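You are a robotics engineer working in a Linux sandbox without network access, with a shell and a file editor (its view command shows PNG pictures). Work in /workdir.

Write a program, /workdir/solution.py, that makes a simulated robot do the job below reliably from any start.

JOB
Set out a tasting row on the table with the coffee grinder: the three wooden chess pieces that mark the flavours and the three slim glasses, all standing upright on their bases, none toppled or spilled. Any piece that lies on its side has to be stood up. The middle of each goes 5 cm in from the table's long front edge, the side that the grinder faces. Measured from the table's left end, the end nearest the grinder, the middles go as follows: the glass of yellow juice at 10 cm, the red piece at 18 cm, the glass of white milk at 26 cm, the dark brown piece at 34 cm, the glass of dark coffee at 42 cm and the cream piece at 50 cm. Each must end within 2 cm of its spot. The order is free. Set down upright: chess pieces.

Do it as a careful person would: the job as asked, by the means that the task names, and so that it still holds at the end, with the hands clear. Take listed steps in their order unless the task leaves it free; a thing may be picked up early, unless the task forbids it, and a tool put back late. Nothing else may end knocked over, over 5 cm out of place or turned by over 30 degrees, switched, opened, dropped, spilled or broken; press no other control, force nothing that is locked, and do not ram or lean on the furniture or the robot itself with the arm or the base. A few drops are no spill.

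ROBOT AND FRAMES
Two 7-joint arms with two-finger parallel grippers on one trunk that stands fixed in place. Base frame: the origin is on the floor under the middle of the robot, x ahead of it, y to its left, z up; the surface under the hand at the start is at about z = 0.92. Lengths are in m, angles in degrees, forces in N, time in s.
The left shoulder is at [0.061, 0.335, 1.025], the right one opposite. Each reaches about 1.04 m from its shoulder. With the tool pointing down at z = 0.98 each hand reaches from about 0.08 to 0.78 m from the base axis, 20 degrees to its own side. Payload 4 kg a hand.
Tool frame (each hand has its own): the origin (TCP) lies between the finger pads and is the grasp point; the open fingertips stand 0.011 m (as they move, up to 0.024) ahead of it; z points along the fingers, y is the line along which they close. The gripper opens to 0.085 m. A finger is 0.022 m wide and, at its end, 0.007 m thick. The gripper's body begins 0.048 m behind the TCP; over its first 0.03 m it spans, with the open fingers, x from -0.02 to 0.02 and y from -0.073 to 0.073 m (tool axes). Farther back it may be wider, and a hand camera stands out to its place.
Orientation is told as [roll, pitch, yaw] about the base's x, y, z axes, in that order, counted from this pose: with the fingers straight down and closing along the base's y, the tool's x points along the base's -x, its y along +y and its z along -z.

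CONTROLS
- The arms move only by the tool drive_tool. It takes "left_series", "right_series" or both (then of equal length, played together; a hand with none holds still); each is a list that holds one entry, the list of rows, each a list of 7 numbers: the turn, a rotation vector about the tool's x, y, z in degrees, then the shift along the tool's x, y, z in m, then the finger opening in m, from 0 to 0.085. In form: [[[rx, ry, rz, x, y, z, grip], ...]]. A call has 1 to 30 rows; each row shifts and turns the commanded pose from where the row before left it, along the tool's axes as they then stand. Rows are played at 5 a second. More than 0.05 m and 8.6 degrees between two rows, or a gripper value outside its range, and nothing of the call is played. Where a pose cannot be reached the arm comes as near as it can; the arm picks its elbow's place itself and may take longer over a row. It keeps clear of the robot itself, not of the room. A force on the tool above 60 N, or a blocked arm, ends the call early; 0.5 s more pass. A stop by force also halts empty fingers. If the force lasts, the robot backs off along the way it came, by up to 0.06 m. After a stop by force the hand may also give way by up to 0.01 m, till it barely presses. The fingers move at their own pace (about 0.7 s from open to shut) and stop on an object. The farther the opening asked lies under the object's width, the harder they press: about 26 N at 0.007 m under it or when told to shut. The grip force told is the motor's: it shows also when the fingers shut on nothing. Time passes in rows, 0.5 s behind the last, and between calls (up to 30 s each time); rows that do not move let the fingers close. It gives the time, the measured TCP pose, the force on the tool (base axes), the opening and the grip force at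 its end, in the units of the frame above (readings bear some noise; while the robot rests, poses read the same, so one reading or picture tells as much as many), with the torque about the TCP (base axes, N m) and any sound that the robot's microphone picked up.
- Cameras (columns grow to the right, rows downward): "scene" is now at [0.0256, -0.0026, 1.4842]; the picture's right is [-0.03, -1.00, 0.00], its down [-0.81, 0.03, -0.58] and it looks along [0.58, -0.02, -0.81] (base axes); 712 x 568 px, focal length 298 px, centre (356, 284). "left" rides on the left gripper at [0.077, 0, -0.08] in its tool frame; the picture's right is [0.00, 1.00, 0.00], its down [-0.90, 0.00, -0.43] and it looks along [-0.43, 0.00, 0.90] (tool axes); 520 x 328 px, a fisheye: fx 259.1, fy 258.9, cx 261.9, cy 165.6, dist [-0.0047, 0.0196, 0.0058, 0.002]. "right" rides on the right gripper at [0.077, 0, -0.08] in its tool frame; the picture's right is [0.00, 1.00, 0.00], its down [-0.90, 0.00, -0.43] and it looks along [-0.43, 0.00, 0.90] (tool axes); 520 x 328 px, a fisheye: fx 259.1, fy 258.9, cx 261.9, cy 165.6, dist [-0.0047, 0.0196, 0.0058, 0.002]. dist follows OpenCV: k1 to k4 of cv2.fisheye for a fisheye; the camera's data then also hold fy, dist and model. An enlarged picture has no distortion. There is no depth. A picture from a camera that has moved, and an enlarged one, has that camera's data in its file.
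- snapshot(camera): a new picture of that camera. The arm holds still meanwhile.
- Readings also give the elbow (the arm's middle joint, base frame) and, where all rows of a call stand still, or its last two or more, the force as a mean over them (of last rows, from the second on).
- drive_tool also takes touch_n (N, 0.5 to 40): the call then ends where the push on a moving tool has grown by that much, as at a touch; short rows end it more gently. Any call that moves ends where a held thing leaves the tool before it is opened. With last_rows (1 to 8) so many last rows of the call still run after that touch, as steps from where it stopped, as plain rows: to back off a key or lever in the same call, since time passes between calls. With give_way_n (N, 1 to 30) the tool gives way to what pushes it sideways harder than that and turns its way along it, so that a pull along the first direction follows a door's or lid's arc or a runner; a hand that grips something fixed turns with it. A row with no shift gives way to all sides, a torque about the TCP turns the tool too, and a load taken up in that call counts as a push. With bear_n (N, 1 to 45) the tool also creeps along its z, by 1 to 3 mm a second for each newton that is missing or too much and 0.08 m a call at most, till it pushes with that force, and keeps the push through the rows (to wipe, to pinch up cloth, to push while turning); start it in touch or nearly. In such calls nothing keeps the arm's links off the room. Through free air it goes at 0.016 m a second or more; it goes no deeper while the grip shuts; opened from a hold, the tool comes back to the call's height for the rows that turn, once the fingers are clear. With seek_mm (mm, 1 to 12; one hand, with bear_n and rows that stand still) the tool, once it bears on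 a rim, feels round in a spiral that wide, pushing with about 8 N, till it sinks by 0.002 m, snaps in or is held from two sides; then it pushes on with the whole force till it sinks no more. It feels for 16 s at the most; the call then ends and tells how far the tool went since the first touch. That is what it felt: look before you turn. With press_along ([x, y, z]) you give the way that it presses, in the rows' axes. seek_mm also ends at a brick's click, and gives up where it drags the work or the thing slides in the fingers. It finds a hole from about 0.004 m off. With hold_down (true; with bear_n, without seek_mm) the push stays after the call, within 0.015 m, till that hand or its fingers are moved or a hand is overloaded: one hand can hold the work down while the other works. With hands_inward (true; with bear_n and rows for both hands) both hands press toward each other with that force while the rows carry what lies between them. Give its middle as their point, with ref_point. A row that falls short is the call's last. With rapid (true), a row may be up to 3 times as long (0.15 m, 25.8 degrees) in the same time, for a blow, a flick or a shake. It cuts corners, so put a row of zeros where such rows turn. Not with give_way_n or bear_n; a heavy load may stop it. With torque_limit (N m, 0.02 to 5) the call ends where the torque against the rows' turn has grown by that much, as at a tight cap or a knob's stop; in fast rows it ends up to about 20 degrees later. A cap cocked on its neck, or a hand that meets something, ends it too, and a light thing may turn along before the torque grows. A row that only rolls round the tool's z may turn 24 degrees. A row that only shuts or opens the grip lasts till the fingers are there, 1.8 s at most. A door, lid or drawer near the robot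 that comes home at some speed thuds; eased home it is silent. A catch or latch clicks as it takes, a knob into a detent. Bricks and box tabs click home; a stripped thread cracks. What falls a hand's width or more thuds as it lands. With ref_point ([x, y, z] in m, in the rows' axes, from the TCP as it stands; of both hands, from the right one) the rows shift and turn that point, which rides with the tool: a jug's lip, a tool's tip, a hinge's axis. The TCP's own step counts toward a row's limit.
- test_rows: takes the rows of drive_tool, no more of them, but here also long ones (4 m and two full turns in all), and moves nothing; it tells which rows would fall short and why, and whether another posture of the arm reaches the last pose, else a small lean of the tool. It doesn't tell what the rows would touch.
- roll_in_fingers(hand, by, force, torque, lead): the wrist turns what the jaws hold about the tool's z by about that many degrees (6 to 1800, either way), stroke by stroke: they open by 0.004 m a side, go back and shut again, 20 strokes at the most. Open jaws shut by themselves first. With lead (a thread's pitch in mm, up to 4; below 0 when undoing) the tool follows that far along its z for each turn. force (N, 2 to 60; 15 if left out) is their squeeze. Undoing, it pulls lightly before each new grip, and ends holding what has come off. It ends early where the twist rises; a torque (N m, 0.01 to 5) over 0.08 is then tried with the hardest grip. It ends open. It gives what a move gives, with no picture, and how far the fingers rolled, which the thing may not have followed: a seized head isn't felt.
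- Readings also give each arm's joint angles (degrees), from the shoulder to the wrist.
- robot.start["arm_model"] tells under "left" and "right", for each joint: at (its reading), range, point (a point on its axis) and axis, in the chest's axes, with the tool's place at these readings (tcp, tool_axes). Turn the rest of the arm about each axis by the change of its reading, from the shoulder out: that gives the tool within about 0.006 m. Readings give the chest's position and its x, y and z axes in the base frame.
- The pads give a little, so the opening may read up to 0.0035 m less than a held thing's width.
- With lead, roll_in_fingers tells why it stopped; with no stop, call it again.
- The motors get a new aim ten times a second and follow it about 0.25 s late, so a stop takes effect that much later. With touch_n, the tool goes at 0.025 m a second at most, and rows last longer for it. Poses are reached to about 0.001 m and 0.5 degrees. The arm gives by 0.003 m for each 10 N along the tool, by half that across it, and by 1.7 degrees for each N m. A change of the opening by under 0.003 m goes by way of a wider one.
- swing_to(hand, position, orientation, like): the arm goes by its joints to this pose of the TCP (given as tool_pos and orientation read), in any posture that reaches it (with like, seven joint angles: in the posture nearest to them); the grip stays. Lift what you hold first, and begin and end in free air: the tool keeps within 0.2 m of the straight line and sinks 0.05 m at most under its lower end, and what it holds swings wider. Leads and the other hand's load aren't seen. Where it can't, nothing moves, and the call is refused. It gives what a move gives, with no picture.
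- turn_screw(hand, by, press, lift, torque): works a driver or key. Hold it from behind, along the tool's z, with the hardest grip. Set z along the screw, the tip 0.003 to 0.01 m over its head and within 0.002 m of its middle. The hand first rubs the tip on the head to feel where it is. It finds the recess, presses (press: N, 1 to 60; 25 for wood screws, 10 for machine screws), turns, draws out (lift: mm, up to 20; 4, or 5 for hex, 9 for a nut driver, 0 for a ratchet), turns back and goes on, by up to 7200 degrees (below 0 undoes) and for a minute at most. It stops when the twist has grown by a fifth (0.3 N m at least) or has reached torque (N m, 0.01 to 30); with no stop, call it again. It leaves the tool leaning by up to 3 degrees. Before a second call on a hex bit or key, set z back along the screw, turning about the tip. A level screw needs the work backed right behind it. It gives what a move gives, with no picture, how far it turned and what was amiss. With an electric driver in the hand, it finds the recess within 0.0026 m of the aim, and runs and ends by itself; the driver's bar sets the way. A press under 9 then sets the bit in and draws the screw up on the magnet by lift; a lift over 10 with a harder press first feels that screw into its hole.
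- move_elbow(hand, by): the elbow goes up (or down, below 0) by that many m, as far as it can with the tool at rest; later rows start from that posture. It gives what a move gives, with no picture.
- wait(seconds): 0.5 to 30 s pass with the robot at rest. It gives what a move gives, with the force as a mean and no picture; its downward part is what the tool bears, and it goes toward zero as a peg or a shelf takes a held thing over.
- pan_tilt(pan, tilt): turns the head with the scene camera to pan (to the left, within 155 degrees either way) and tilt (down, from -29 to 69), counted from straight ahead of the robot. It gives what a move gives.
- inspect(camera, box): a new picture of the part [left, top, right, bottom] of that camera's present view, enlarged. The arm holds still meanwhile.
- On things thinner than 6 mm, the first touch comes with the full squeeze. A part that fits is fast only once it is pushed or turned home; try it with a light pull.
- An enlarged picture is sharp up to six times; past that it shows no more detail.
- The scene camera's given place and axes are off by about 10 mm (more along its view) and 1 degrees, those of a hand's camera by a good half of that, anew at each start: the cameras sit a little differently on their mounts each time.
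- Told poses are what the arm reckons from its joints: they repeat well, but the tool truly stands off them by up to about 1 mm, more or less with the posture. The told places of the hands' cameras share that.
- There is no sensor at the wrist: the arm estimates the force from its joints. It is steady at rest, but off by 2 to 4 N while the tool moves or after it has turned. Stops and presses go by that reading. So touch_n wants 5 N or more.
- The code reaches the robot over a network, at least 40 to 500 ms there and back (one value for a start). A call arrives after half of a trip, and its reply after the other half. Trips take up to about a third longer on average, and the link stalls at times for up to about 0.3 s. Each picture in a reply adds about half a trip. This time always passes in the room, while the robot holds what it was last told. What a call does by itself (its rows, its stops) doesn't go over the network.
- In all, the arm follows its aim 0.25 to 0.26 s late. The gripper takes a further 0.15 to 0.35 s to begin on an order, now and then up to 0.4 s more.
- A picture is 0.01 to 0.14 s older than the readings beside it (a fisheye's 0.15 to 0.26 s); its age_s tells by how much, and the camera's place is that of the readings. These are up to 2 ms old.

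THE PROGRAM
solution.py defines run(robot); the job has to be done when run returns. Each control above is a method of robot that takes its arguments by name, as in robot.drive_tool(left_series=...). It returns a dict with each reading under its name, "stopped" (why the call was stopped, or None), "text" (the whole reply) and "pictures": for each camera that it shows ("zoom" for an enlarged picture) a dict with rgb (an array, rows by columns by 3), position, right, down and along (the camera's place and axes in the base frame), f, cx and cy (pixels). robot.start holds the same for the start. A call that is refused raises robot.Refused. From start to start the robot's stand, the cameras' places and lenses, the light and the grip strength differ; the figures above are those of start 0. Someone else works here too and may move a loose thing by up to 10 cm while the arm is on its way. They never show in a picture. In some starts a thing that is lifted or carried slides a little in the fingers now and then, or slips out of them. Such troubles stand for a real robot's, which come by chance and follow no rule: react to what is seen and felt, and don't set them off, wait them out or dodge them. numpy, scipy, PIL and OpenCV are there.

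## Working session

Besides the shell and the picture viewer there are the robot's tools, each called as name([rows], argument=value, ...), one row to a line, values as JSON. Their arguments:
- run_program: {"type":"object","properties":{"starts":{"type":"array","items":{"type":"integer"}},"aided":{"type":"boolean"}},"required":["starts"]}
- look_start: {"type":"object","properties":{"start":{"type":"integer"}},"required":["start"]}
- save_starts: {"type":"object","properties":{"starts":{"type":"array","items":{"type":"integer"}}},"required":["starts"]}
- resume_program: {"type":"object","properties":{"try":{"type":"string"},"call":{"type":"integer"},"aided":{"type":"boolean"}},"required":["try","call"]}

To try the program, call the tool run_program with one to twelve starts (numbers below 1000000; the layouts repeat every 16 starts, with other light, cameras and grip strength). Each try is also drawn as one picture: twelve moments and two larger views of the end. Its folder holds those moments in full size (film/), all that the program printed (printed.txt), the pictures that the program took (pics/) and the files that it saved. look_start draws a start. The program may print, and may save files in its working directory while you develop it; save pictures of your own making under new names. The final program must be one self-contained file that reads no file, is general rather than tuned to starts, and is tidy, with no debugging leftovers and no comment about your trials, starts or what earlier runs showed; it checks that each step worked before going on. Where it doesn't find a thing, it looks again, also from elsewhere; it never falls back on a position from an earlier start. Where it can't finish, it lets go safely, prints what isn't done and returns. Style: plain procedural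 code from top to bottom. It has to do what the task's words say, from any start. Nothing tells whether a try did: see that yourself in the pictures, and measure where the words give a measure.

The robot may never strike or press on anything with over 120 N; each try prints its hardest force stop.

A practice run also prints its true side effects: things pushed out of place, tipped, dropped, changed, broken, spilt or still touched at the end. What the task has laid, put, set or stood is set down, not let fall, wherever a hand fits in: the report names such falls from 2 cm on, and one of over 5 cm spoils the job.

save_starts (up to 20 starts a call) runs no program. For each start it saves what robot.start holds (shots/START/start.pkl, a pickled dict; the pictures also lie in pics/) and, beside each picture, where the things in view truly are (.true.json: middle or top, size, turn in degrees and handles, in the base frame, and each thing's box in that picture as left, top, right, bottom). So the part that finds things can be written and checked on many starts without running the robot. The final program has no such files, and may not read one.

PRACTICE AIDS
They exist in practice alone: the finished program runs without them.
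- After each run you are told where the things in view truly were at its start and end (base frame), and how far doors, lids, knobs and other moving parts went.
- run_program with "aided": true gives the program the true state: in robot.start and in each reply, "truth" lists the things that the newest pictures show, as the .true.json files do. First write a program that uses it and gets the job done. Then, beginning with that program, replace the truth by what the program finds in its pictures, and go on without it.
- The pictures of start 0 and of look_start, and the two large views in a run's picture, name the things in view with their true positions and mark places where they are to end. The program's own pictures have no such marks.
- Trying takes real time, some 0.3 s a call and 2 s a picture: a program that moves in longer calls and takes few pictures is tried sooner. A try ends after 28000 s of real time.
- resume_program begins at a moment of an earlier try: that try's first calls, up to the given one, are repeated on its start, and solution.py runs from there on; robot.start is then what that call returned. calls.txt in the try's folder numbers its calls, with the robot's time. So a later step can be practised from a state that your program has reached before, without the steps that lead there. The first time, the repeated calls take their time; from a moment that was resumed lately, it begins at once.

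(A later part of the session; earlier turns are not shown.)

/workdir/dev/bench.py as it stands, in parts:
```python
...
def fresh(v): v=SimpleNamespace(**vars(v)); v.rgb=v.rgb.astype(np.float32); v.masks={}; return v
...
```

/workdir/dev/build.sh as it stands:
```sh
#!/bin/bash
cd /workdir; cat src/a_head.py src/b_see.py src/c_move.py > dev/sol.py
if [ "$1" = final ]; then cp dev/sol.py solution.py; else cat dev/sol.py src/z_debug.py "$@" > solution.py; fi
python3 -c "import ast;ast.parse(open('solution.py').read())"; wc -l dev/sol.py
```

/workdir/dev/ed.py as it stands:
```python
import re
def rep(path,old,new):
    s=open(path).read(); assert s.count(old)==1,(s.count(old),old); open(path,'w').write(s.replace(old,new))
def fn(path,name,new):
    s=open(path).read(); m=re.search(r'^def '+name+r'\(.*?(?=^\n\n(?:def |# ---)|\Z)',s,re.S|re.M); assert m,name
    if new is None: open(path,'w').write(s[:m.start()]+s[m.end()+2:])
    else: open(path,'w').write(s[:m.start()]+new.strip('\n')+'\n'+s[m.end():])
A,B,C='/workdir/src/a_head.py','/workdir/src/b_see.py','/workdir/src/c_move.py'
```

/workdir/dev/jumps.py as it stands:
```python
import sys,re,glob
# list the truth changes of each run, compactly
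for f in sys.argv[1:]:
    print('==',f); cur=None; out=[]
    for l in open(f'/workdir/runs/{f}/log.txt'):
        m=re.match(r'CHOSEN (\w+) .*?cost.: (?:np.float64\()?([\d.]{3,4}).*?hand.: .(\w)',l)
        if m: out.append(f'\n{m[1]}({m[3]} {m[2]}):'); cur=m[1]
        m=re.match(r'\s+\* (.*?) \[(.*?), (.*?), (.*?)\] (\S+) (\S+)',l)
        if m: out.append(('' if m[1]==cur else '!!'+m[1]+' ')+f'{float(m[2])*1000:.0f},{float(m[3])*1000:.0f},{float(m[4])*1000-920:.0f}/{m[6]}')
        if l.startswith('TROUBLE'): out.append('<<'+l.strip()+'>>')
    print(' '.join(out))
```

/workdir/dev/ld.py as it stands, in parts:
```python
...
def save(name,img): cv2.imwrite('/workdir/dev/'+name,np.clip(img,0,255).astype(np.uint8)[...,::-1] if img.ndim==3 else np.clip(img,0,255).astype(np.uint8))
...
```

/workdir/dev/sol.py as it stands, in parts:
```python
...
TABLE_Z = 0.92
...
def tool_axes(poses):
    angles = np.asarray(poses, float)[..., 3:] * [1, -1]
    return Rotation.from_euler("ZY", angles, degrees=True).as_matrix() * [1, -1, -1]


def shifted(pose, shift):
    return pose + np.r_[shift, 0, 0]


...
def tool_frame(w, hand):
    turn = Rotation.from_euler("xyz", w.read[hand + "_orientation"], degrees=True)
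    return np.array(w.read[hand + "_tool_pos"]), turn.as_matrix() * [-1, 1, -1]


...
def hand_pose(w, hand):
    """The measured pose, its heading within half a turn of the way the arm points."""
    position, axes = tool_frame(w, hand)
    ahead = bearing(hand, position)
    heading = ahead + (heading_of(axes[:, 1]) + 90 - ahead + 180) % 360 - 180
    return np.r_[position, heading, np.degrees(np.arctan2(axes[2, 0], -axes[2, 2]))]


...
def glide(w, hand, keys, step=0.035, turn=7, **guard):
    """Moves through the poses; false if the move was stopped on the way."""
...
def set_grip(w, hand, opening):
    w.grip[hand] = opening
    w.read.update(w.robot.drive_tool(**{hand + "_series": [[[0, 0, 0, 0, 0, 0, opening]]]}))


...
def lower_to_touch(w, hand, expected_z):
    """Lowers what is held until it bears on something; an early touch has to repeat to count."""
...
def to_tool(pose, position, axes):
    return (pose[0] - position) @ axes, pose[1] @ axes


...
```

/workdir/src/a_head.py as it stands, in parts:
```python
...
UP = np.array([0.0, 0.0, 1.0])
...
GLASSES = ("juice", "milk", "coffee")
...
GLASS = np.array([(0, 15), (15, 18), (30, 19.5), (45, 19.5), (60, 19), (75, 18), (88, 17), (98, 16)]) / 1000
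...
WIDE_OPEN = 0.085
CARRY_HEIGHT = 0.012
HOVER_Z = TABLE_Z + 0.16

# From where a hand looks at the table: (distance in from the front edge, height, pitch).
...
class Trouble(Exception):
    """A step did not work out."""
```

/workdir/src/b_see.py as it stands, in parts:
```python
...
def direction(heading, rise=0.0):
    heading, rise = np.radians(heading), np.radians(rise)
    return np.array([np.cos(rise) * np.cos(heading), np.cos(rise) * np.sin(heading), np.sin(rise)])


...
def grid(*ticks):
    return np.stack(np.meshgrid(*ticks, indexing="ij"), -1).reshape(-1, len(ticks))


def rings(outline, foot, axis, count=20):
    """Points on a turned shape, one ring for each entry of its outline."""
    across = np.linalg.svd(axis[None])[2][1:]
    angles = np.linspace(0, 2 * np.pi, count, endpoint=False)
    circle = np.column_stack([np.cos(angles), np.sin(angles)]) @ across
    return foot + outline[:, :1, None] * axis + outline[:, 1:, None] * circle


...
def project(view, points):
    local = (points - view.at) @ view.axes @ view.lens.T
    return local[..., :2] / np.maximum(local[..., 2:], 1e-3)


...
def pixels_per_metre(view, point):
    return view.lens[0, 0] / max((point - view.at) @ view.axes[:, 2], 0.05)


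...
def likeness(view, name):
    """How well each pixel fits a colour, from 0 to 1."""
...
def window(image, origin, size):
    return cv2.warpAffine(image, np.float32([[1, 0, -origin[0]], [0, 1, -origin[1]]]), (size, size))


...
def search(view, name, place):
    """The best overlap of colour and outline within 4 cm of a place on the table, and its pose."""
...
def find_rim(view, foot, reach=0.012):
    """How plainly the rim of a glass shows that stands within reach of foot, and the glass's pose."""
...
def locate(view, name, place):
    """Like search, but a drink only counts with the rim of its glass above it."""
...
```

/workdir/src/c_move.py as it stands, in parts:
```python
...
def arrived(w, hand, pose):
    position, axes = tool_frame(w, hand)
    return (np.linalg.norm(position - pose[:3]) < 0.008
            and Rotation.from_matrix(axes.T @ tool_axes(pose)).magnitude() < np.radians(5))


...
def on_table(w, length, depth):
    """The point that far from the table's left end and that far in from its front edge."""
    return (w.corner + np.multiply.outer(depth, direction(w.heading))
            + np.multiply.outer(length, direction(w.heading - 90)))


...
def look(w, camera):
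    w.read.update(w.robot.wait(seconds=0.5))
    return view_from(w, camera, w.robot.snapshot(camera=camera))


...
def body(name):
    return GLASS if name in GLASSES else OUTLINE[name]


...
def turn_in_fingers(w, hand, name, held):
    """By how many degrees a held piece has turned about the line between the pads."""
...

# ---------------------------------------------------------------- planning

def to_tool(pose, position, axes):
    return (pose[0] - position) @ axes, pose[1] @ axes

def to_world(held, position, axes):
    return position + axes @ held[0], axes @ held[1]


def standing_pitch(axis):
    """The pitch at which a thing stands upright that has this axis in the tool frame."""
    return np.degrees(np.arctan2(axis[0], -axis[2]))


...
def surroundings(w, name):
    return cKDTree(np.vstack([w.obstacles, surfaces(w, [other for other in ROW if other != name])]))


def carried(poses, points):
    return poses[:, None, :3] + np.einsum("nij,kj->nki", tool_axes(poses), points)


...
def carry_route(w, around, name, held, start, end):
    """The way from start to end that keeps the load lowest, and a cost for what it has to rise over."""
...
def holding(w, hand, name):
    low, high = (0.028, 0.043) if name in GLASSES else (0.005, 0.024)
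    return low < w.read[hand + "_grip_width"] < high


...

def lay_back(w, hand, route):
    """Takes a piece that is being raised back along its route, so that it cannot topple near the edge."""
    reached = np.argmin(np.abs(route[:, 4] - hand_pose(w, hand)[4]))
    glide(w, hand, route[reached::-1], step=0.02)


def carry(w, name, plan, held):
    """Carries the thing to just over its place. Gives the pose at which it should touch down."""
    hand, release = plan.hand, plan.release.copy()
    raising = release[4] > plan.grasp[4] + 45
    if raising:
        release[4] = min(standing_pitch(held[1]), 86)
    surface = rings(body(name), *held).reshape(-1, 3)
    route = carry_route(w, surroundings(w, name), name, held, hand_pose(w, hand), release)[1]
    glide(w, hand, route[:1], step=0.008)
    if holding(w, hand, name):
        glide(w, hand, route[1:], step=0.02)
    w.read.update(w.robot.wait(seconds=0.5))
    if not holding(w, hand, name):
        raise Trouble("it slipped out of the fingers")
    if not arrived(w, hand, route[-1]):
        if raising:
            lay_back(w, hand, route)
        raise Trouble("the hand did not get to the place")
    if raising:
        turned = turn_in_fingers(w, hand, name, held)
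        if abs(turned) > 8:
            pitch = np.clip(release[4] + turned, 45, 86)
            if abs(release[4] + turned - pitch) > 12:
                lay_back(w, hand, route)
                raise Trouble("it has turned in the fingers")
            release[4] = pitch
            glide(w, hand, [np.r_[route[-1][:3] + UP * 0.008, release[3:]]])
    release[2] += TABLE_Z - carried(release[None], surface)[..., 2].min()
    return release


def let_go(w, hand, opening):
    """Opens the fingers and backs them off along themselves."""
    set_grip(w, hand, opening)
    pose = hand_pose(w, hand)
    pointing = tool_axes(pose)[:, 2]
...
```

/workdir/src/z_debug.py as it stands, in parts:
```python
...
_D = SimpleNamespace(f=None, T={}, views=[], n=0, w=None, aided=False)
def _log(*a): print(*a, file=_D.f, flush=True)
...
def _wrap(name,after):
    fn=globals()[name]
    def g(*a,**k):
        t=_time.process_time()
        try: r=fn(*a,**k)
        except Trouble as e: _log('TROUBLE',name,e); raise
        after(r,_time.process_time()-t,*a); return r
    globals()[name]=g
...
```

```bash
cd /workdir/dev && cat > b3.py <<'E'
from bench import *
R=[];cols=[]
for b in B:
    w=SimpleNamespace(corner=b['corner'],heading=b['heading'])
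    pair=b['pairs'][0]; T=pair[1][2]; vs=[fresh(v) for _,v,_ in pair]; p=np.r_[T['coffee']['centre'][:2],0.92]
    def best(ps):
        o=[]
        for q in ps:
            for v in vs:
                s,pose=search(v,'coffee',q); r,pp=find_rim(v,pose[0]) if s>0.3 else (0,pose)
                o.append((locate(v,'coffee',q)[0],s,r,np.linalg.norm(pp[0]-pose[0])*1000,v,pp))
        return max(o,key=lambda x:x[0])
    t=best([p]); f=best(on_table(w,*grid([.69,.75],[.09,.15]).T))
    R.append((t[0]-f[0],b['st'],np.array(t[:4]),np.array(f[:4])))
    ims=[]
    for x in (t,f):
        v=x[4]; c=x[5][0]+UP*.04; size=int(0.15*pixels_per_metre(v,c)); o=np.round(project(v,c))-size//2
        a=window(v.rgb,o,size)*1.5
        for q in project(v,rings(GLASS[[0,-1]],*x[5]).reshape(-1,3))-o: cv2.circle(a,tuple(np.round(q).astype(int)),0,(0,255,0))
        ims+=[cv2.resize(a,(200,200)),cv2.resize(np.dstack([window(likeness(v,'coffee'),o,size)*255]*3),(200,200))]
    cols.append(np.vstack(ims))
o=np.argsort([r[0] for r in R])
for i in o[:10]: r=R[i]; print(round(r[0],2),r[1],r[2].round(2),r[3].round(2))
A=np.array([r[2] for r in R]); print(A.min(0),np.median(A,0),A.max(0))
save('o.png',np.hstack([cols[i] for i in o[:7]]))
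E
python3 b3.py
```

```text
0.19 50 [0.67 0.77 0.21 2.8 ] [ 0.47  0.47  0.43 13.1 ]
0.24 28 [0.7  0.7  0.3  1.17] [ 0.46  0.46  0.31 12.59]
0.25 20 [0.73 0.82 0.21 5.  ] [ 0.49  0.49  0.52 10.96]
0.26 64 [0.71 0.71 0.35 1.65] [0.45 0.45 0.5  8.83]
0.27 7 [0.73 0.8  0.22 1.46] [ 0.46  0.46  0.44 11.62]
0.27 61 [0.73 0.73 0.3  3.12] [ 0.46  0.46  0.29 12.97]
0.29 35 [0.73 0.74 0.24 1.61] [ 0.44  0.44  0.48 13.  ]
0.29 101 [0.75 0.75 0.26 3.42] [ 0.46  0.46  0.43 13.18]
0.3 56 [0.7  0.7  0.31 1.17] [ 0.41  0.41  0.39 13.26]
0.3 57 [0.74 0.74 0.26 1.2 ] [ 0.44  0.44  0.52 10.79]
[0.6678 0.6949 0.2093 0.2   ] [0.7766 0.7821 0.2804 2.4083] [0.8383 0.8383 0.3718 5.3254]
```

View /workdir/dev/o.png

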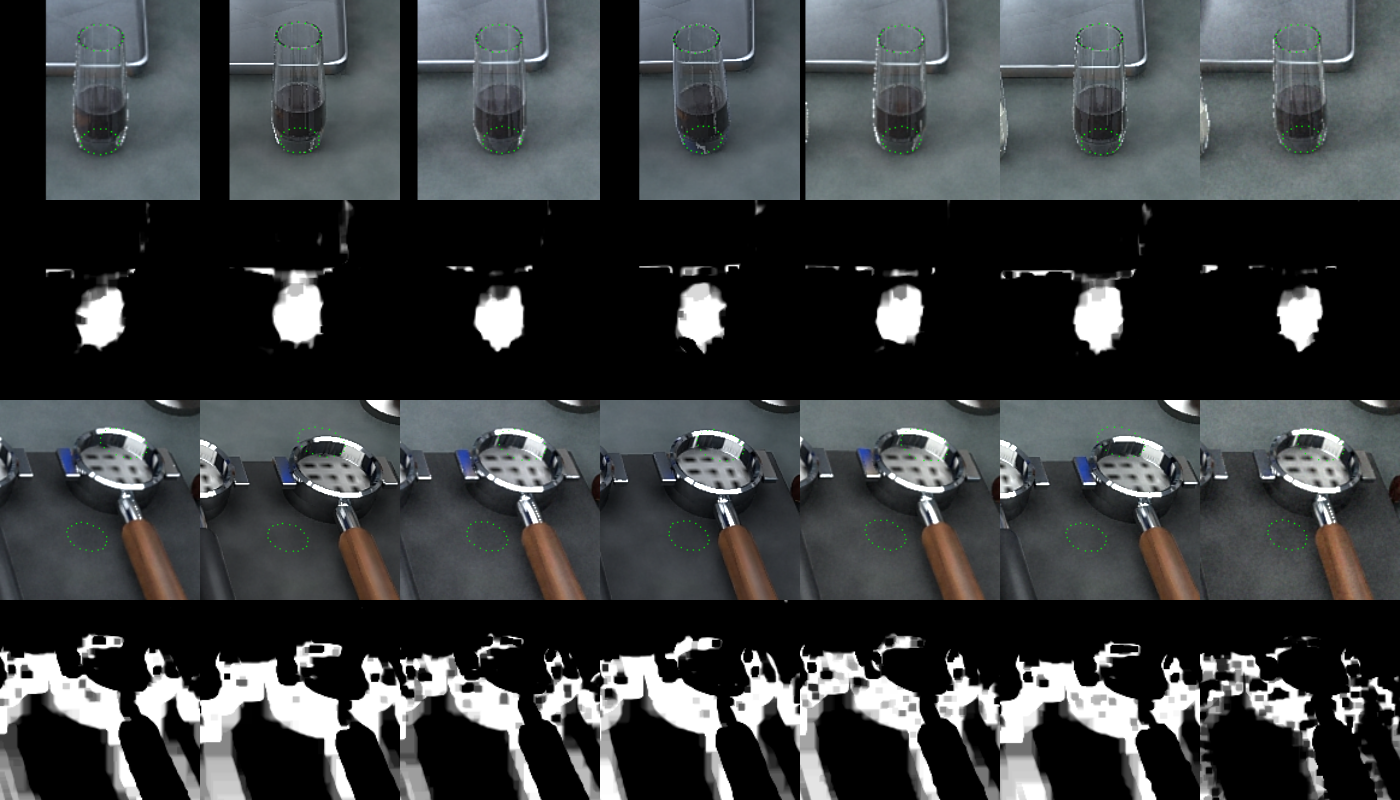

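run_program(starts=[204,203,326,200], aided=true)

```text
start 204: the program ran to its end; ended at 622 s after 303 calls; force stops 0; side effects: none; picture: runs/031_start204/film.png
truly, at the start (base frame, m): chess queen middle [0.677, 0.242, 0.928], turned -110.0 degrees; machine table top [0.58, 0.0, 0.92], turned -90.0 degrees; chess bishop middle [0.608, -0.416, 0.931], turned 2.0 degrees; chess bishop middle [0.606, -0.116, 0.928], turned -180.0 degrees; aroma glass middle [0.63, 0.35, 0.969], turned -90.0 degrees; aroma glass middle [0.69, 0.09, 0.969], turned -90.0 degrees; aroma glass middle [0.7, 0.0, 0.969], turned -90.0 degrees; black-handled portafilter middle [0.55, -0.21, 0.941], turned -90.0 degrees; tamping mat middle [0.56, -0.27, 0.923], turned -90.0 degrees; wood-handled portafilter middle [0.55, -0.325, 0.941], turned -90.0 degrees
truly, at the end (base frame, m): chess queen middle [0.491, 0.255, 0.947], turned 153.0 degrees; machine table top [0.58, 0.0, 0.92], turned -90.0 degrees; chess bishop middle [0.491, 0.095, 0.945], turned 64.0 degrees; chess bishop middle [0.491, -0.064, 0.945], turned 96.0 degrees; aroma glass middle [0.491, 0.336, 0.969], turned -90.0 degrees; aroma glass middle [0.49, 0.175, 0.969], turned -75.0 degrees; aroma glass middle [0.491, 0.015, 0.969], turned -60.0 degrees; espresso machine power switch middle [0.547, -0.56, 1.281], turned to 50.0 degrees (shut 0.0, open 50.0); wood-handled portafilter middle [0.55, -0.325, 0.941], turned -90.0 degrees
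truly, parts that move: espresso machine power switch turns from 0 (shut) to 50 (open) degrees: 50 at the start, 50 to 50 on the way, 50 at the end; grinder power switch turns from 0 (shut) to 50 (open) degrees: 50 at the start, 50 to 50 on the way, 50 at the end; grind key slides from 0 (shut) to 2 (open) mm: -0 at the start, -0 to -0 on the way, -0 at the end
The tasting row is set out.

start 203: the program ran to its end; ended at 479 s after 260 calls; force stops 0; side effects: none; picture: runs/031_start203/film.png
truly, at the start (base frame, m): chess queen middle [0.627, 0.242, 0.928], turned -110.0 degrees; machine table top [0.53, 0.0, 0.92], turned -90.0 degrees; chess bishop middle [0.558, -0.416, 0.931], turned 2.0 degrees; chess bishop middle [0.556, -0.116, 0.928], turned -180.0 degrees; aroma glass middle [0.58, 0.35, 0.969], turned -90.0 degrees; aroma glass middle [0.64, 0.09, 0.969], turned -90.0 degrees; aroma glass middle [0.65, 0.0, 0.969], turned -90.0 degrees; black-handled portafilter middle [0.5, -0.21, 0.941], turned -90.0 degrees; tamping mat middle [0.51, -0.27, 0.923], turned -90.0 degrees; wood-handled portafilter middle [0.5, -0.325, 0.941], turned -90.0 degrees; knock box middle [0.75, 0.23, 0.967], turned -90.0 degrees; grind key middle [0.797, 0.03, 1.155], slid to -0.0 (shut 0.0, open 0.002)
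truly, at the end (base frame, m): chess queen middle [0.44, 0.256, 0.947], turned 149.0 degrees; machine table top [0.53, 0.0, 0.92], turned -90.0 degrees; chess bishop middle [0.438, 0.096, 0.945], turned 77.0 degrees; chess bishop middle [0.439, -0.065, 0.945], turned 99.0 degrees; aroma glass middle [0.44, 0.335, 0.969], turned -90.0 degrees; aroma glass middle [0.44, 0.175, 0.969], turned -15.0 degrees; aroma glass middle [0.438, 0.016, 0.969], turned -150.0 degrees; wood-handled portafilter middle [0.5, -0.325, 0.941], turned -90.0 degrees; tamping mat middle [0.51, -0.27, 0.923], turned -90.0 degrees; black-handled portafilter middle [0.5, -0.21, 0.941], turned -90.0 degrees
truly, parts that move: grind key slides from 0 (shut) to 2 (open) mm: -0 at the start, -0 to -0 on the way, -0 at the end; grinder power switch turns from 0 (shut) to 50 (open) degrees: 50 at the start, 50 to 50 on the way, 50 at the end
The tasting row is set out.

start 326: the program ran to its end; ended at 454 s after 255 calls; force stops 0; side effects: none; picture: runs/031_start326/film.png
truly, at the start (base frame, m): chess queen middle [0.627, 0.292, 0.928], turned -110.0 degrees; machine table top [0.53, 0.05, 0.92], turned -90.0 degrees; chess bishop middle [0.558, -0.366, 0.931], turned 2.0 degrees; chess bishop middle [0.556, -0.066, 0.928], turned -180.0 degrees; aroma glass middle [0.58, 0.4, 0.969], turned -90.0 degrees; aroma glass middle [0.64, 0.14, 0.969], turned -90.0 degrees; aroma glass middle [0.65, 0.05, 0.969], turned -90.0 degrees; black-handled portafilter middle [0.5, -0.16, 0.941], turned -90.0 degrees; tamping mat middle [0.51, -0.22, 0.923], turned -90.0 degrees; wood-handled portafilter middle [0.5, -0.275, 0.941], turned -90.0 degrees
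truly, at the end (base frame, m): chess queen middle [0.441, 0.307, 0.947], turned 169.0 degrees; machine table top [0.53, 0.05, 0.92], turned -90.0 degrees; chess bishop middle [0.439, 0.146, 0.945], turned 57.0 degrees; chess bishop middle [0.439, -0.015, 0.945], turned 116.0 degrees; aroma glass middle [0.441, 0.386, 0.969], turned -90.0 degrees; aroma glass middle [0.44, 0.226, 0.969], turned -14.0 degrees; aroma glass middle [0.44, 0.065, 0.969], turned -60.0 degrees; espresso machine power switch middle [0.497, -0.51, 1.281], turned to 50.0 degrees (shut 0.0, open 50.0); first brew key middle [0.518, -0.67, 1.27], slid to -0.0 (shut 0.0, open 0.002); wood-handled portafilter middle [0.5, -0.275, 0.941], turned -90.0 degrees; tamping mat middle [0.51, -0.22, 0.923], turned -90.0 degrees
truly, parts that move: espresso machine power switch turns from 0 (shut) to 50 (open) degrees: 50 at the start, 50 to 50 on the way, 50 at the end; first brew key slides from 0 (shut) to 2 (open) mm: -0 at the start, -0 to -0 on the way, -0 at the end; grinder power switch turns from 0 (shut) to 50 (open) degrees: 50 at the start, 50 to 50 on the way, 50 at the end; grind key slides from 0 (shut) to 2 (open) mm: -0 at the start, -0 to -0 on the way, -0 at the end
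Trouble with the dark piece: it slipped out of the fingers
The tasting row is set out.

start 200: the program ran to its end; ended at 743 s after 439 calls; force stops 0; side effects: aroma glass tipped; spilled 23 ml or g; something was spilt; picture: runs/031_start200/film.png
truly, at the start (base frame, m): chess queen middle [0.677, 0.242, 0.928], turned -110.0 degrees; machine table top [0.58, 0.0, 0.92], turned -90.0 degrees; chess bishop middle [0.608, -0.416, 0.931], turned 2.0 degrees; chess bishop middle [0.606, -0.116, 0.928], turned -180.0 degrees; aroma glass middle [0.63, 0.35, 0.969], turned -90.0 degrees; aroma glass middle [0.69, 0.09, 0.969], turned -90.0 degrees; aroma glass middle [0.7, 0.0, 0.969], turned -90.0 degrees; black-handled portafilter middle [0.55, -0.21, 0.941], turned -90.0 degrees; tamping mat middle [0.56, -0.27, 0.923], turned -90.0 degrees; wood-handled portafilter middle [0.55, -0.325, 0.941], turned -90.0 degrees
truly, at the end (base frame, m): chess queen middle [0.492, 0.256, 0.947], turned 156.0 degrees; machine table top [0.58, 0.0, 0.92], turned -90.0 degrees; chess bishop middle [0.491, 0.095, 0.945], turned 73.0 degrees; chess bishop middle [0.49, -0.065, 0.945], turned 100.0 degrees; aroma glass middle [0.492, 0.334, 0.969], turned -91.0 degrees; aroma glass middle [0.49, 0.175, 0.969], turned -75.0 degrees; aroma glass middle [0.461, 0.033, 0.938], turned -111.0 degrees; espresso machine power switch middle [0.547, -0.56, 1.281], turned to 50.0 degrees (shut 0.0, open 50.0); wood-handled portafilter middle [0.55, -0.325, 0.941], turned -90.0 degrees
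truly, parts that move: espresso machine power switch turns from 0 (shut) to 50 (open) degrees: 50 at the start, 50 to 50 on the way, 50 at the end; grinder power switch turns from 0 (shut) to 50 (open) degrees: 50 at the start, 50 to 50 on the way, 50 at the end; grind key slides from 0 (shut) to 2 (open) mm: -0 at the start, -0 to -0 on the way, -0 at the end
Not done: the glass of coffee
```

```bash
cd /workdir && python3 dev/jumps.py 031_start200; awk '/^CHOSEN coffee/{f=1} f{print; if(/MOVED/) exit}' runs/031_start200/log.txt | grep -v '   fit\|   rim\|inspect' | sed -E "s/np.float64\(([0-9]+\.[0-9]{1,2})[0-9]*\)/\1/g; s/array//g" | tr -s ' ' | cut -c1-250; for r in 204 203 326; do tail -9 runs/031_start$r/log.txt | grep -o "fit.*" | sed -E 's/\[.*err/err/' | tr -s ' ' | tr '\n' ';'; echo; done; python3 dev/jumps.py $(ls runs/*/log.txt | cut -d/ -f2 | awk '$0>"011"') 2>/dev/null | awk '/^==/{r=$2} /^(juice|milk|coffee)/{n++; if ($0 !~ /^[a-z]+\([lr] [0-9.]+\): ([0-9-]+,[0-9-]+,49\/[01] )?[0-9-]+,[0-9-]+,(59|6[0-3])\/[01] ([0-9-]+,[0-9-]+,(59|6[0-3])\/[01] )+([0-9-]+,[0-9-]+,(49|50)\/[01] ?)+$/) print r,$0} END{print n}' | sed -E 's/\([lr] [0-9.]+\)//; s/_start/_/' | cut -c1-170
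```

```text
== 031_start200

red(l 3.67): 677,242,9/95 678,243,23/95 542,249,22/95 542,249,8/95 543,249,8/95 
red(l 0.44): 544,251,8/95 544,251,21/95 506,256,37/45 491,256,39/3 492,255,27/2 492,256,27/0 
cream(r 0.56): 606,-116,9/96 606,-116,22/96 542,-79,36/48 491,-66,35/2 491,-65,35/2 491,-65,25/2 490,-65,25/0 
dark(r 6.31): 608,-416,12/103 608,-417,47/103 530,-214,50/103 540,10,23/103 540,9,24/103 540,10,12/103 539,10,8/95 
dark(r 0.73): 539,10,9/95 539,10,23/95 509,42,37/48 491,95,36/1 491,95,37/1 491,95,25/0 
juice(l 0.00): 631,348,49/0 631,348,61/0 492,334,61/0 492,334,60/0 492,334,49/0 
milk(l 0.85): 690,90,61/0 489,175,61/0 490,175,61/0 490,175,49/0 
coffee(l 0.53): 700,-1,49/1 699,-1,49/0 499,15,51/28 498,16,51/27 461,33,18/92
CHOSEN coffee 0s {'cost': 0.53, 'hand': 'left', 'opening': 0.072, 'grasp': ([ 0.6986, -0.0027, 0.986 , -40. , 20. ]), 'release': ([ 0.491 , 0.0146, 0.986 , -10. , 20. ])}
 # 281 496s drive l [0.6367, 0.0378, 1.0808] [0.3, 15.3, 139.9] g 0.0851 q [24 37 -2 49 -3 79 15] 
 # 283 snapshot {'camera': 'left'}
 # 288 502s drive l [0.6799, 0.017, 1.0611] [-0.1, 20.0, 140.1] g 0.0724 q [23 41 -3 47 -3 73 15] 
 # 291 508s drive l [0.6978, 0.0005, 0.9866] [0.0, 20.0, 140.1] g 0.0724 q [24 46 -3 51 -3 63 15] 
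 # 292 510s drive l [0.6983, 0.0006, 0.9871] [-0.4, 19.8, 140.0] g 0.0369 q [24 46 -3 51 -3 64 15] 
 * coffee [0.7, -0.001, 0.969] -90.0 1
 route 0.0 21 top 0.999 mid [ 0.5946 0.0076 0.9992 -24.9323 19.9002]
 # 293 511s drive l [0.6978, -0.0, 1.0] [0.4, 19.9, 140.2] g 0.0355 q [24 46 -3 48 -3 66 15] 
 * coffee [0.699, -0.001, 0.969] -86.0 0
 # 294 516s drive l [0.4919, 0.0165, 0.9997] [-0.1, 20.4, 169.5] g 0.0344 q [ 50 21 11 93 8 49 -34] 
 * coffee [0.499, 0.015, 0.971] -50.0 28
 # 296 519s drive l [0.4912, 0.0166, 0.9998] [-0.1, 20.1, 169.5] g 0.0344 q [ 50 21 11 93 8 49 -34] STOP stopped in row 4 (left hand): the force on the tool changed by as much as w
 * coffee [0.498, 0.016, 0.971] -50.0 27
 # 297 520s drive l [0.4911, 0.0156, 0.9997] [-0.1, 20.1, 170.0] g 0.072 q [ 50 21 11 93 8 49 -35] 
 * coffee [0.461, 0.033, 0.938] -111.0 92
 # 298 522s drive l [0.4697, 0.0197, 1.0789] [-0.1, 20.1, 170.0] g 0.072 q [ 51 16 10 86 9 62 -35] 
MOVED coffee
fit red 1 0.91 err [-0.8 -0.2 0. ] tilt 0;fit cream 1 0.88 err [-1.1 -1.4 0. ] tilt 0;fit dark 1 0.83 err [-0.3 -0.9 0. ] tilt 0;
fit red 1 0.92 err [-1.4 0. 0. ] tilt 0;fit cream 1 0.88 err [-0.7 -0.6 0. ] tilt 0;fit dark 1 0.82 err [-0.8 -1.1 0. ] tilt 0;
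fit red 1 0.90 err [0. 2.8 0. ] tilt 0;fit cream 1 0.90 err [-1. 3.1 0. ] tilt 0;fit dark 1 0.75 err [0.4 2.8 0. ] tilt 0;
011_7 juice: 580,350,62/0 443,335,56/1 443,335,49/1 443,335,49/0 
011_7 milk: 642,90,49/0 643,90,61/0 448,176,50/2 448,176,49/2 448,177,49/0 
012_35 juice: 442,383,49/0 441,383,49/0 
012_38 juice:
013_44 coffee: <<TROUBLE move_thing it is not where it was last seen>> 
013_44 coffee: <<TROUBLE move_thing it is not where it was last seen>> 
013_44 coffee: <<TROUBLE move_thing it is not where it was last seen>> 
013_44 coffee: <<TROUBLE move_thing it is not where it was last seen>> 
013_44 coffee: <<TROUBLE move_thing it is not where it was last seen>> 
013_44 coffee: <<TROUBLE move_thing it is not where it was last seen>> 
013_44 coffee: <<TROUBLE move_thing it is not where it was last seen>> 
013_44 coffee: <<TROUBLE move_thing it is not where it was last seen>> 
013_44 coffee: <<TROUBLE move_thing it is not where it was last seen>> 
013_44 coffee: <<TROUBLE move_thing it is not where it was last seen>> 
013_48 juice: 581,401,49/2 441,385,49/2 440,385,49/1 441,386,49/0 
015_51 juice: 579,400,49/0 440,384,49/0 439,384,49/0 439,383,49/0 
015_52 juice: 580,350,61/0 443,334,58/1 443,334,57/1 443,334,49/1 442,334,49/0 
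015_57 coffee: 649,0,49/0 650,0,49/0 443,13,49/1 442,13,49/1 441,13,49/0
016_60 juice: 
016_60 juice: 630,350,60/0 669,311,61/1 669,310,61/0 669,311,49/0 670,310,49/0 <<TROUBLE move_thing it is not where it was last seen>> 
016_60 milk: 
016_60 coffee: 
016_61 juice: 
016_61 milk: 
016_61 milk: 677,150,50/0 676,150,61/0 493,174,61/0 493,174,49/1 493,175,49/0 
016_61 coffee: 
016_64 juice: 
016_64 milk: 
016_64 coffee: 
016_64 coffee: 688,-6,49/0 688,-6,49/0 440,65,49/1 439,65,49/1 440,64,49/0 
016_65 juice: 
016_65 juice: 581,350,61/0 499,305,61/0 500,305,49/0 <<TROUBLE move_thing it is not where it was last seen>> 
016_65 milk: 
016_65 milk: 640,90,61/0 567,69,62/1 567,69,61/0 567,69,49/0 <<TROUBLE move_thing it is not where it was last seen>> 
016_65 coffee: 
016_65 coffee: 649,-1,49/0 649,-1,61/1 663,66,61/0 663,66,49/0 <<TROUBLE move_thing it is not where it was last seen>> 
016_67 juice: 
016_67 juice: 580,399,49/0 580,399,61/0 634,416,60/0 635,416,49/0 634,416,49/0 <<TROUBLE move_thing it is not where it was last seen>> 
016_67 milk: 
016_67 milk: 639,140,49/0 639,140,61/1 575,142,61/0 575,142,61/0 575,141,49/0 576,141,49/0 <<TROUBLE move_thing it is not where it was last seen>> 
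016_67 coffee: 
016_67 coffee: 650,49,49/0 650,49,62/0 593,44,60/0 593,44,60/0 593,44,49/0 <<TROUBLE move_thing it is not where it was last seen>> 
017_40 coffee: 700,0,62/0 491,17,53/0 491,17,49/0 490,17,49/0 490,18,49/0
017_5 coffee: 700,0,61/0 495,13,49/1 495,14,49/0
017_67 milk: 639,140,49/0 639,141,49/1 438,225,49/0 438,225,49/1 438,226,49/0 
019_101 milk: 690,90,61/0 491,174,58/1 492,174,57/1 491,174,49/1 492,174,49/0 
025_102 juice: 580,400,49/3 441,386,50/2 441,388,49/0 
031_200 coffee: 700,-1,49/1 699,-1,49/0 499,15,51/28 498,16,51/27 461,33,18/92
031_326 juice: 580,401,50/0 580,400,62/1 441,386,61/1 441,386,49/0 
191
```

```bash
cd /workdir && python3 - <<'E'
import re,glob,numpy as np
D=[]
for f in sorted(glob.glob('runs/*/log.txt')):
    if f<'runs/011': continue
    L=open(f).read().split('\n'); st=None; z=0.969; rec=[]
    for i,l in enumerate(L):
        m=re.match(r'\s+# (\d+) \d+s drive (\w) \[(.*?)\] \[.*?\] g ([\d.]+)',l)
        if not m: continue
        g=float(m[4]); hz=float(m[3].split(',')[2])
        for k in L[i+1:i+2]:
            t=re.match(r'\s+\* (juice|milk|coffee) \[(.*?)\]',k)
            if t: z=float(t[2].split(',')[2])
        if 0.03<g<0.04:
            if st is None: st=(g,hz); z=0.969; n=0
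            else:
                n+=1
                if n<=2: D.append(((hz-st[1]-(z-0.969))*1000,(st[0]-g)*1000,st[0]*1000,n))
        else: st=None
D=np.array(D); ok=D[:,0]<2
print(len(D),'no slide: width drop',np.percentile(D[ok,1],[0,1,50,95,99,100]).round(2),'grip',np.percentile(D[:,2],[0,50,100]))
print(' '.join(f'{a:.0f}:{b:.1f}({int(n)})' for a,b,c,n in D[~ok][np.argsort(D[~ok,0])]))
E
cat > dev/t_tilt.py <<'E'

def run(robot):
    w=SimpleNamespace(robot=robot,read=dict(robot.start),grip={'left':0.072})
    def truth():
        t=[t for t in robot.snapshot(camera='left')['truth'] if t['name']=='aroma glass']
        return min(t,key=lambda t:np.linalg.norm(np.array(t['centre'])-hand_pose(w,'left')[:3]))
    for tilt in (8,-8,12,-12,15,18,21,24):
        t=truth()
        if t['tilt']>10: break
        foot=np.r_[t['centre'][:2],TABLE_Z]; g=np.r_[foot+UP*0.079,-40,20]
        glide(w,'left',[g],step=0.005); set_grip(w,'left',0); wd=w.read['left_grip_width']
        held=to_tool((foot,UP),*tool_frame(w,'left')); p=g+[0,0,0,0,tilt]
        p[:3]=foot+UP*(0.004+0.015*abs(np.sin(np.radians(tilt))))-tool_axes(p)@held[0]
        glide(w,'left',[shifted(g,UP*0.006),p],step=0.005,turn=3); lower_to_touch(w,'left',TABLE_Z+0.03)
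        a=truth(); set_grip(w,'left',0.072); robot.wait(seconds=2); b=truth()
        print(tilt,wd,a['centre'],a['tilt'],'->',b['centre'],b['tilt'])
E
cat dev/sol.py dev/t_tilt.py > solution.py
```

```text
330 no slide: width drop [0.  0.  0.  0.  0.3 0.4] grip [35.1 36.7 37.4]
3:0.4(2) 3:0.5(2) 5:0.0(2) 6:0.3(2) 11:2.5(2) 11:0.3(2) 11:2.4(2) 11:2.1(2) 12:2.1(1) 12:2.2(2) 12:-0.4(1) 12:0.8(1) 12:0.8(2) 13:1.2(1) 13:1.2(2) 13:1.0(2) 13:1.0(1) 13:0.8(1) 13:1.4(1) 13:0.8(2) 13:0.6(1) 14:1.0(2)
```

resume_program(try="031_start200", call=291, aided=true)

```text
start 200: the program ran to its end; ended at 620 s after 79 calls; force stops 0; side effects: none; picture: runs/032_start200/film.png
truly, at the start (base frame, m): chess queen middle [0.677, 0.242, 0.928], turned -110.0 degrees; machine table top [0.58, 0.0, 0.92], turned -90.0 degrees; chess bishop middle [0.608, -0.416, 0.931], turned 2.0 degrees; chess bishop middle [0.606, -0.116, 0.928], turned -180.0 degrees; aroma glass middle [0.63, 0.35, 0.969], turned -90.0 degrees; aroma glass middle [0.69, 0.09, 0.969], turned -90.0 degrees; aroma glass middle [0.7, 0.0, 0.969], turned -90.0 degrees; black-handled portafilter middle [0.55, -0.21, 0.941], turned -90.0 degrees; tamping mat middle [0.56, -0.27, 0.923], turned -90.0 degrees; wood-handled portafilter middle [0.55, -0.325, 0.941], turned -90.0 degrees
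truly, at the end (base frame, m): chess queen middle [0.492, 0.256, 0.947], turned 156.0 degrees; machine table top [0.58, 0.0, 0.92], turned -90.0 degrees; chess bishop middle [0.491, 0.095, 0.945], turned 73.0 degrees; chess bishop middle [0.49, -0.065, 0.945], turned 100.0 degrees; aroma glass middle [0.492, 0.334, 0.969], turned -91.0 degrees; aroma glass middle [0.49, 0.175, 0.969], turned -75.0 degrees; aroma glass middle [0.694, 0.002, 0.969], turned -93.0 degrees; grinder catch tray middle [0.842, 0.03, 0.927], turned -90.0 degrees; grind key middle [0.847, 0.03, 1.155], slid to -0.0 (shut 0.0, open 0.002); knock box middle [0.8, 0.23, 0.967], turned -90.0 degrees; black-handled portafilter middle [0.55, -0.21, 0.941], turned -90.0 degrees; tamping mat middle [0.56, -0.27, 0.923], turned -90.0 degrees; espresso machine power switch middle [0.547, -0.56, 1.281], turned to 50.0 degrees (shut 0.0, open 50.0); wood-handled portafilter middle [0.55, -0.325, 0.941], turned -90.0 degrees; grinder lead middle [1.039, -0.151, 0.938]
truly, parts that move: grind key slides from 0 (shut) to 2 (open) mm: -0 at the start, -0 to -0 on the way, -0 at the end; espresso machine power switch turns from 0 (shut) to 50 (open) degrees: 50 at the start, 50 to 50 on the way, 50 at the end
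8 0.0359 [0.697, 0.003, 0.969] 0 -> [0.697, 0.004, 0.969] 0
-8 0.0359 [0.702, -0.001, 0.971] 7 -> [0.697, 0.003, 0.969] 0
12 0.0359 [0.689, 0.01, 0.971] 10 -> [0.696, 0.004, 0.969] 0
-12 0.0359 [0.701, -0.001, 0.971] 10 -> [0.695, 0.004, 0.969] 0
15 0.0359 [0.685, 0.012, 0.972] 15 -> [0.694, 0.004, 0.969] 0
18 0.0359 [0.683, 0.013, 0.972] 17 -> [0.694, 0.004, 0.969] 0
21 0.0359 [0.681, 0.014, 0.972] 20 -> [0.694, 0.003, 0.969] 0
24 0.0359 [0.678, 0.016, 0.971] 24 -> [0.694, 0.002, 0.969] 0
```

```bash
cd /workdir/dev && python3 - <<'E'
from ed import *
rep(C,'''

# ---------------------------------------------------------------- planning
''','''

def tilt_in_fingers(w, hand, name, held):
    """The same for a held glass, from how far its drink has swung out from under the fingers."""
    foot = to_world(held, *tool_frame(w, hand))[0]
    score, (seen, _) = search(look(w, hand), name, foot)
    swung = (foot - seen) @ direction(hand_pose(w, hand)[3])
    return np.degrees(np.arctan2(swung, 0.04)) if score > 0.3 else 0.0


# ---------------------------------------------------------------- planning
''')
rep(C,'''def lay_back(''','''def follow(w, hand, name, route):
    """Lifts the thing and takes it along the route, for as long as the fingers keep their hold.

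    A glass that slides down in the fingers drags on the table and tips. It tapers,
    so the opening tells of that, and it is carried in short legs with a check after each.
    """
    width = w.read[hand + "_grip_width"]
    legs = np.split(route, range(1, len(route), 2) if name in GLASSES else [1])
    for number, leg in enumerate(legs):
        if not glide(w, hand, leg, step=0.02 if number else 0.008) or not holding(w, hand, name):
            return
        over_bare_table = leg[-1][2] < route[:, 2].min() + 0.003
        if name in GLASSES and over_bare_table and abs(w.read[hand + "_grip_width"] - width) > 0.00025:
            raise Trouble("it has slid in the fingers")


def lay_back(''')
fn(C,'carry','''
def carry(w, name, plan, held):
    """Carries the thing to just over its place. Gives the pose at which it should touch down."""
    hand, release = plan.hand, plan.release.copy()
    raising = release[4] > plan.grasp[4] + 45
    if raising:
        release[4] = min(standing_pitch(held[1]), 86)
    surface = rings(body(name), *held).reshape(-1, 3)
    route = carry_route(w, surroundings(w, name), name, held, hand_pose(w, hand), release)[1]
    follow(w, hand, name, route)
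    w.read.update(w.robot.wait(seconds=0.5))
    if not holding(w, hand, name):
        raise Trouble("it slipped out of the fingers")
    if not arrived(w, hand, route[-1]):
        if raising:
            lay_back(w, hand, route)
        raise Trouble("the hand did not get to the place")
    pitch = release[4]
    if raising:
        turned = turn_in_fingers(w, hand, name, held)
        if not 33 < pitch + turned < 98:
            lay_back(w, hand, route)
            raise Trouble("it has turned in the fingers")
        if abs(turned) > 8:
            pitch = np.clip(pitch + turned, 45, 86)
    elif name in GLASSES:
        tilt = tilt_in_fingers(w, hand, name, held)
        if abs(tilt) > SAFE_TILT:
            pitch += np.sign(tilt) * SAFE_TILT
    if pitch != release[4]:
        release[4] = pitch
        glide(w, hand, [np.r_[route[-1][:3] + UP * 0.008, release[3:]]], turn=5)
    release[2] += TABLE_Z - carried(release[None], surface)[..., 2].min()
    return release
''')
rep(A,'''CARRY_HEIGHT = 0.012
''','''CARRY_HEIGHT = 0.012
SAFE_TILT = 15  # a glass let go at this tilt rights itself
''')
E
cat >> ../src/z_debug.py <<'E'
_wrap('tilt_in_fingers',lambda r,t,w,h,n,held: _log('   GTILT',n,round(r,1),'true',_D.T[n]['tilt'],'score',round(float(search(SimpleNamespace(**vars(_D.views[-1][2])),n,to_world(held,*tool_frame(w,h))[0])[0]),2)))
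E
cat > t_gtilt.py <<'E'

_take=take; _did=set()
def take(w,name,plan,top_view):
    if name not in GLASSES or name in _did: return _take(w,name,plan,top_view)
    _did.add(name); a,b=(5,32) if (len(_did)+(w.corner[0]>0.42))%2 else (32,5)
    plan.grasp=plan.grasp.copy(); plan.grasp[4]=a; plan.release=plan.release.copy(); plan.release[4]=b
    _take(w,name,plan,top_view); p=hand_pose(w,plan.hand); p[4]=b; _log('FORCED',a,b)
    return to_tool(w.things[name],p[:3],tool_axes(p))
E
./build.sh dev/t_gtilt.py
```

```text
1337 dev/sol.py
```

run_program(starts=[200,103], aided=true)

```text
start 200: the program ran to its end; ended at 1074 s after 672 calls; force stops 0; side effects: none; picture: runs/033_start200/film.png
truly, at the start (base frame, m): chess queen middle [0.677, 0.242, 0.928], turned -110.0 degrees; machine table top [0.58, 0.0, 0.92], turned -90.0 degrees; chess bishop middle [0.608, -0.416, 0.931], turned 2.0 degrees; chess bishop middle [0.606, -0.116, 0.928], turned -180.0 degrees; aroma glass middle [0.63, 0.35, 0.969], turned -90.0 degrees; aroma glass middle [0.69, 0.09, 0.969], turned -90.0 degrees; aroma glass middle [0.7, 0.0, 0.969], turned -90.0 degrees; black-handled portafilter middle [0.55, -0.21, 0.941], turned -90.0 degrees; tamping mat middle [0.56, -0.27, 0.923], turned -90.0 degrees; wood-handled portafilter middle [0.55, -0.325, 0.941], turned -90.0 degrees
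truly, at the end (base frame, m): chess queen middle [0.491, 0.253, 0.947], turned 151.0 degrees; machine table top [0.58, 0.0, 0.92], turned -90.0 degrees; chess bishop middle [0.491, 0.094, 0.945], turned 59.0 degrees; chess bishop middle [0.49, -0.065, 0.945], turned 103.0 degrees; aroma glass middle [0.508, 0.335, 0.969], turned -89.0 degrees; aroma glass middle [0.492, 0.174, 0.969], turned -61.0 degrees; aroma glass middle [0.487, 0.016, 0.969], turned -8.0 degrees; espresso machine power switch middle [0.547, -0.56, 1.281], turned to 50.0 degrees (shut 0.0, open 50.0); wood-handled portafilter middle [0.55, -0.325, 0.941], turned -90.0 degrees
truly, parts that move: espresso machine power switch turns from 0 (shut) to 50 (open) degrees: 50 at the start, 50 to 50 on the way, 50 at the end; grinder power switch turns from 0 (shut) to 50 (open) degrees: 50 at the start, 50 to 50 on the way, 50 at the end; grind key slides from 0 (shut) to 2 (open) mm: -0 at the start, -0 to -0 on the way, -0 at the end
Trouble with the red piece: it slipped out of the fingers
Trouble with the glass of coffee: it has slid in the fingers
Not done: the glass of juice

start 103: the program ran to its end; ended at 855 s after 481 calls; force stops 0; side effects: aroma glass tipped; spilled 28 ml or g; something was spilt; picture: runs/033_start103/film.png
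truly, at the start (base frame, m): chess queen middle [0.627, 0.242, 0.928], turned -110.0 degrees; machine table top [0.53, 0.0, 0.92], turned -90.0 degrees; chess bishop middle [0.558, -0.416, 0.931], turned 2.0 degrees; chess bishop middle [0.556, -0.116, 0.928], turned -180.0 degrees; aroma glass middle [0.58, 0.35, 0.969], turned -90.0 degrees; aroma glass middle [0.64, 0.09, 0.969], turned -90.0 degrees; aroma glass middle [0.65, 0.0, 0.969], turned -90.0 degrees; black-handled portafilter middle [0.5, -0.21, 0.941], turned -90.0 degrees; tamping mat middle [0.51, -0.27, 0.923], turned -90.0 degrees; wood-handled portafilter middle [0.5, -0.325, 0.941], turned -90.0 degrees; grinder power switch middle [0.775, 0.03, 1.208], turned to 50.0 degrees (shut 0.0, open 50.0)
truly, at the end (base frame, m): chess queen middle [0.44, 0.255, 0.947], turned 153.0 degrees; machine table top [0.53, 0.0, 0.92], turned -90.0 degrees; chess bishop middle [0.439, 0.097, 0.945], turned 93.0 degrees; chess bishop middle [0.439, -0.063, 0.945], turned 97.0 degrees; aroma glass middle [0.441, 0.335, 0.969], turned -90.0 degrees; aroma glass middle [0.44, 0.175, 0.969], turned 0.0 degrees; aroma glass middle [0.415, 0.069, 0.938], turned 88.0 degrees; wood-handled portafilter middle [0.5, -0.325, 0.941], turned -90.0 degrees; tamping mat middle [0.51, -0.27, 0.923], turned -90.0 degrees; black-handled portafilter middle [0.5, -0.21, 0.941], turned -90.0 degrees
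truly, parts that move: grinder power switch turns from 0 (shut) to 50 (open) degrees: 50 at the start, 50 to 50 on the way, 50 at the end; grind key slides from 0 (shut) to 2 (open) mm: -0 at the start, -0 to -0 on the way, -0 at the end
Not done: the glass of coffee
```

```bash
cd /workdir && for r in $(ls -dt runs/*/ | head -2 | cut -d/ -f2); do python3 dev/jumps.py $r | grep -E "==|^(juice|milk|coffee)" | sed -E 's/: (([^ ]+ ){2}).*(( [0-9-]+,[^ ]+){4})/: \1..\3/'; grep -h "GTILT\|FORCED" runs/$r/log.txt | tr -s ' ' | tr '\n' ';'; echo; done
```

```text
== 033_start200
juice(l 0.00): 630,350,61/0 609,348,61/4 .. 481,334,63/27 486,334,69/12 486,334,51/12 476,334,49/0 
juice(l 0.00): 476,335,49/0 476,335,61/0 .. 492,334,61/0 496,334,70/15 496,334,51/13 507,334,49/0 
juice(l 0.00): 507,335,49/0 508,336,62/0 .. 491,334,60/1 495,335,70/15 496,335,52/14 507,334,49/0 
juice(l 0.00): 507,335,49/1 507,335,62/1 .. 491,334,61/1 496,334,70/15 497,334,51/14 508,334,49/0 
juice(l 0.00): 508,333,49/0 509,333,61/1 .. 491,335,60/1 495,335,70/15 496,335,52/14 508,335,49/0 
juice(l 0.00): 508,334,49/0 508,334,61/0 .. 491,334,60/0 496,335,70/15 496,334,52/14 509,335,49/0 
juice(l 0.00): 509,336,49/0 509,336,61/1 491,335,60/1 495,334,70/15 495,334,52/14 507,334,49/0 
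juice(l 0.00): 507,335,49/0 508,335,61/1 493,334,61/1 497,335,71/15 498,335,52/14 509,334,49/0 
juice(l 0.00): 510,334,60/0 491,335,62/1 .. 491,334,62/1 496,334,69/15 496,335,52/14 508,335,49/0 
juice(l 0.00): 508,336,49/0 508,336,61/0 .. 492,334,61/0 495,335,70/15 496,335,52/14 508,335,49/0 
milk(l 0.80): 690,90,60/0 670,98,62/3 .. 500,174,63/27 495,174,69/12 494,174,51/11 504,173,49/0 
milk(l 0.21): 504,173,61/0 498,174,61/1 492,174,62/0 492,174,49/0 
coffee(l 0.52): 700,0,61/0 678,1,62/3 .. 483,14,63/27 487,14,70/12 487,14,51/12 476,13,49/0 
coffee(l 0.69): 476,13,61/0 480,13,61/0 .. 486,14,61/1 487,15,49/0 487,15,49/1 487,16,49/0 <<TROUBLE move_thing it has slid in the fingers>>
FORCED 32 5; GTILT juice 41.7 true 27 score 0.61; GTILT juice 22.2 true 0 score 0.42; GTILT juice 22.2 true 1 score 0.43; GTILT juice 22.5 true 1 score 0.45; GTILT juice 22.3 true 1 score 0.43; GTILT juice 20.9 true 0 score 0.44; GTILT juice 22.3 true 1 score 0.44; GTILT juice 22.5 true 1 score 0.42; GTILT juice 22.4 true 1 score 0.43; GTILT juice 21.6 true 0 score 0.44;FORCED 5 32; GTILT milk -30.0 true 27 score 0.51; GTILT milk 0.0 true 0 score 0.17;FORCED 32 5; GTILT coffee 41.8 true 27 score 0.51;
== 033_start103
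juice(l 0.00): 580,351,49/0 580,350,61/1 .. 448,335,63/27 445,335,70/12 445,335,51/10 454,334,49/0 
juice(l 0.00): 454,335,49/0 454,335,61/0 441,335,61/0 441,334,61/0 441,335,61/0 441,335,49/0 
milk(l 0.64): 640,90,60/1 620,100,62/2 .. 430,176,63/27 435,176,70/12 435,175,51/12 424,177,49/0 
milk(l 0.29): 425,177,61/0 433,176,61/0 441,175,61/0 441,175,62/0 440,175,49/0 
coffee(l 0.58): 650,-1,49/0 650,0,60/0 .. 468,11,63/25 448,13,64/27 448,14,51/27 415,60,18/92 !!dark 439,97,25/0 415,69,18/92
FORCED 5 32; GTILT juice -28.0 true 27 score 0.43; GTILT juice -2.6 true 0 score 0.54;FORCED 32 5; GTILT milk 47.4 true 27 score 0.56; GTILT milk 0.0 true 0 score 0.0;FORCED 5 32; GTILT coffee 0.0 true 27 score 0.28;
```

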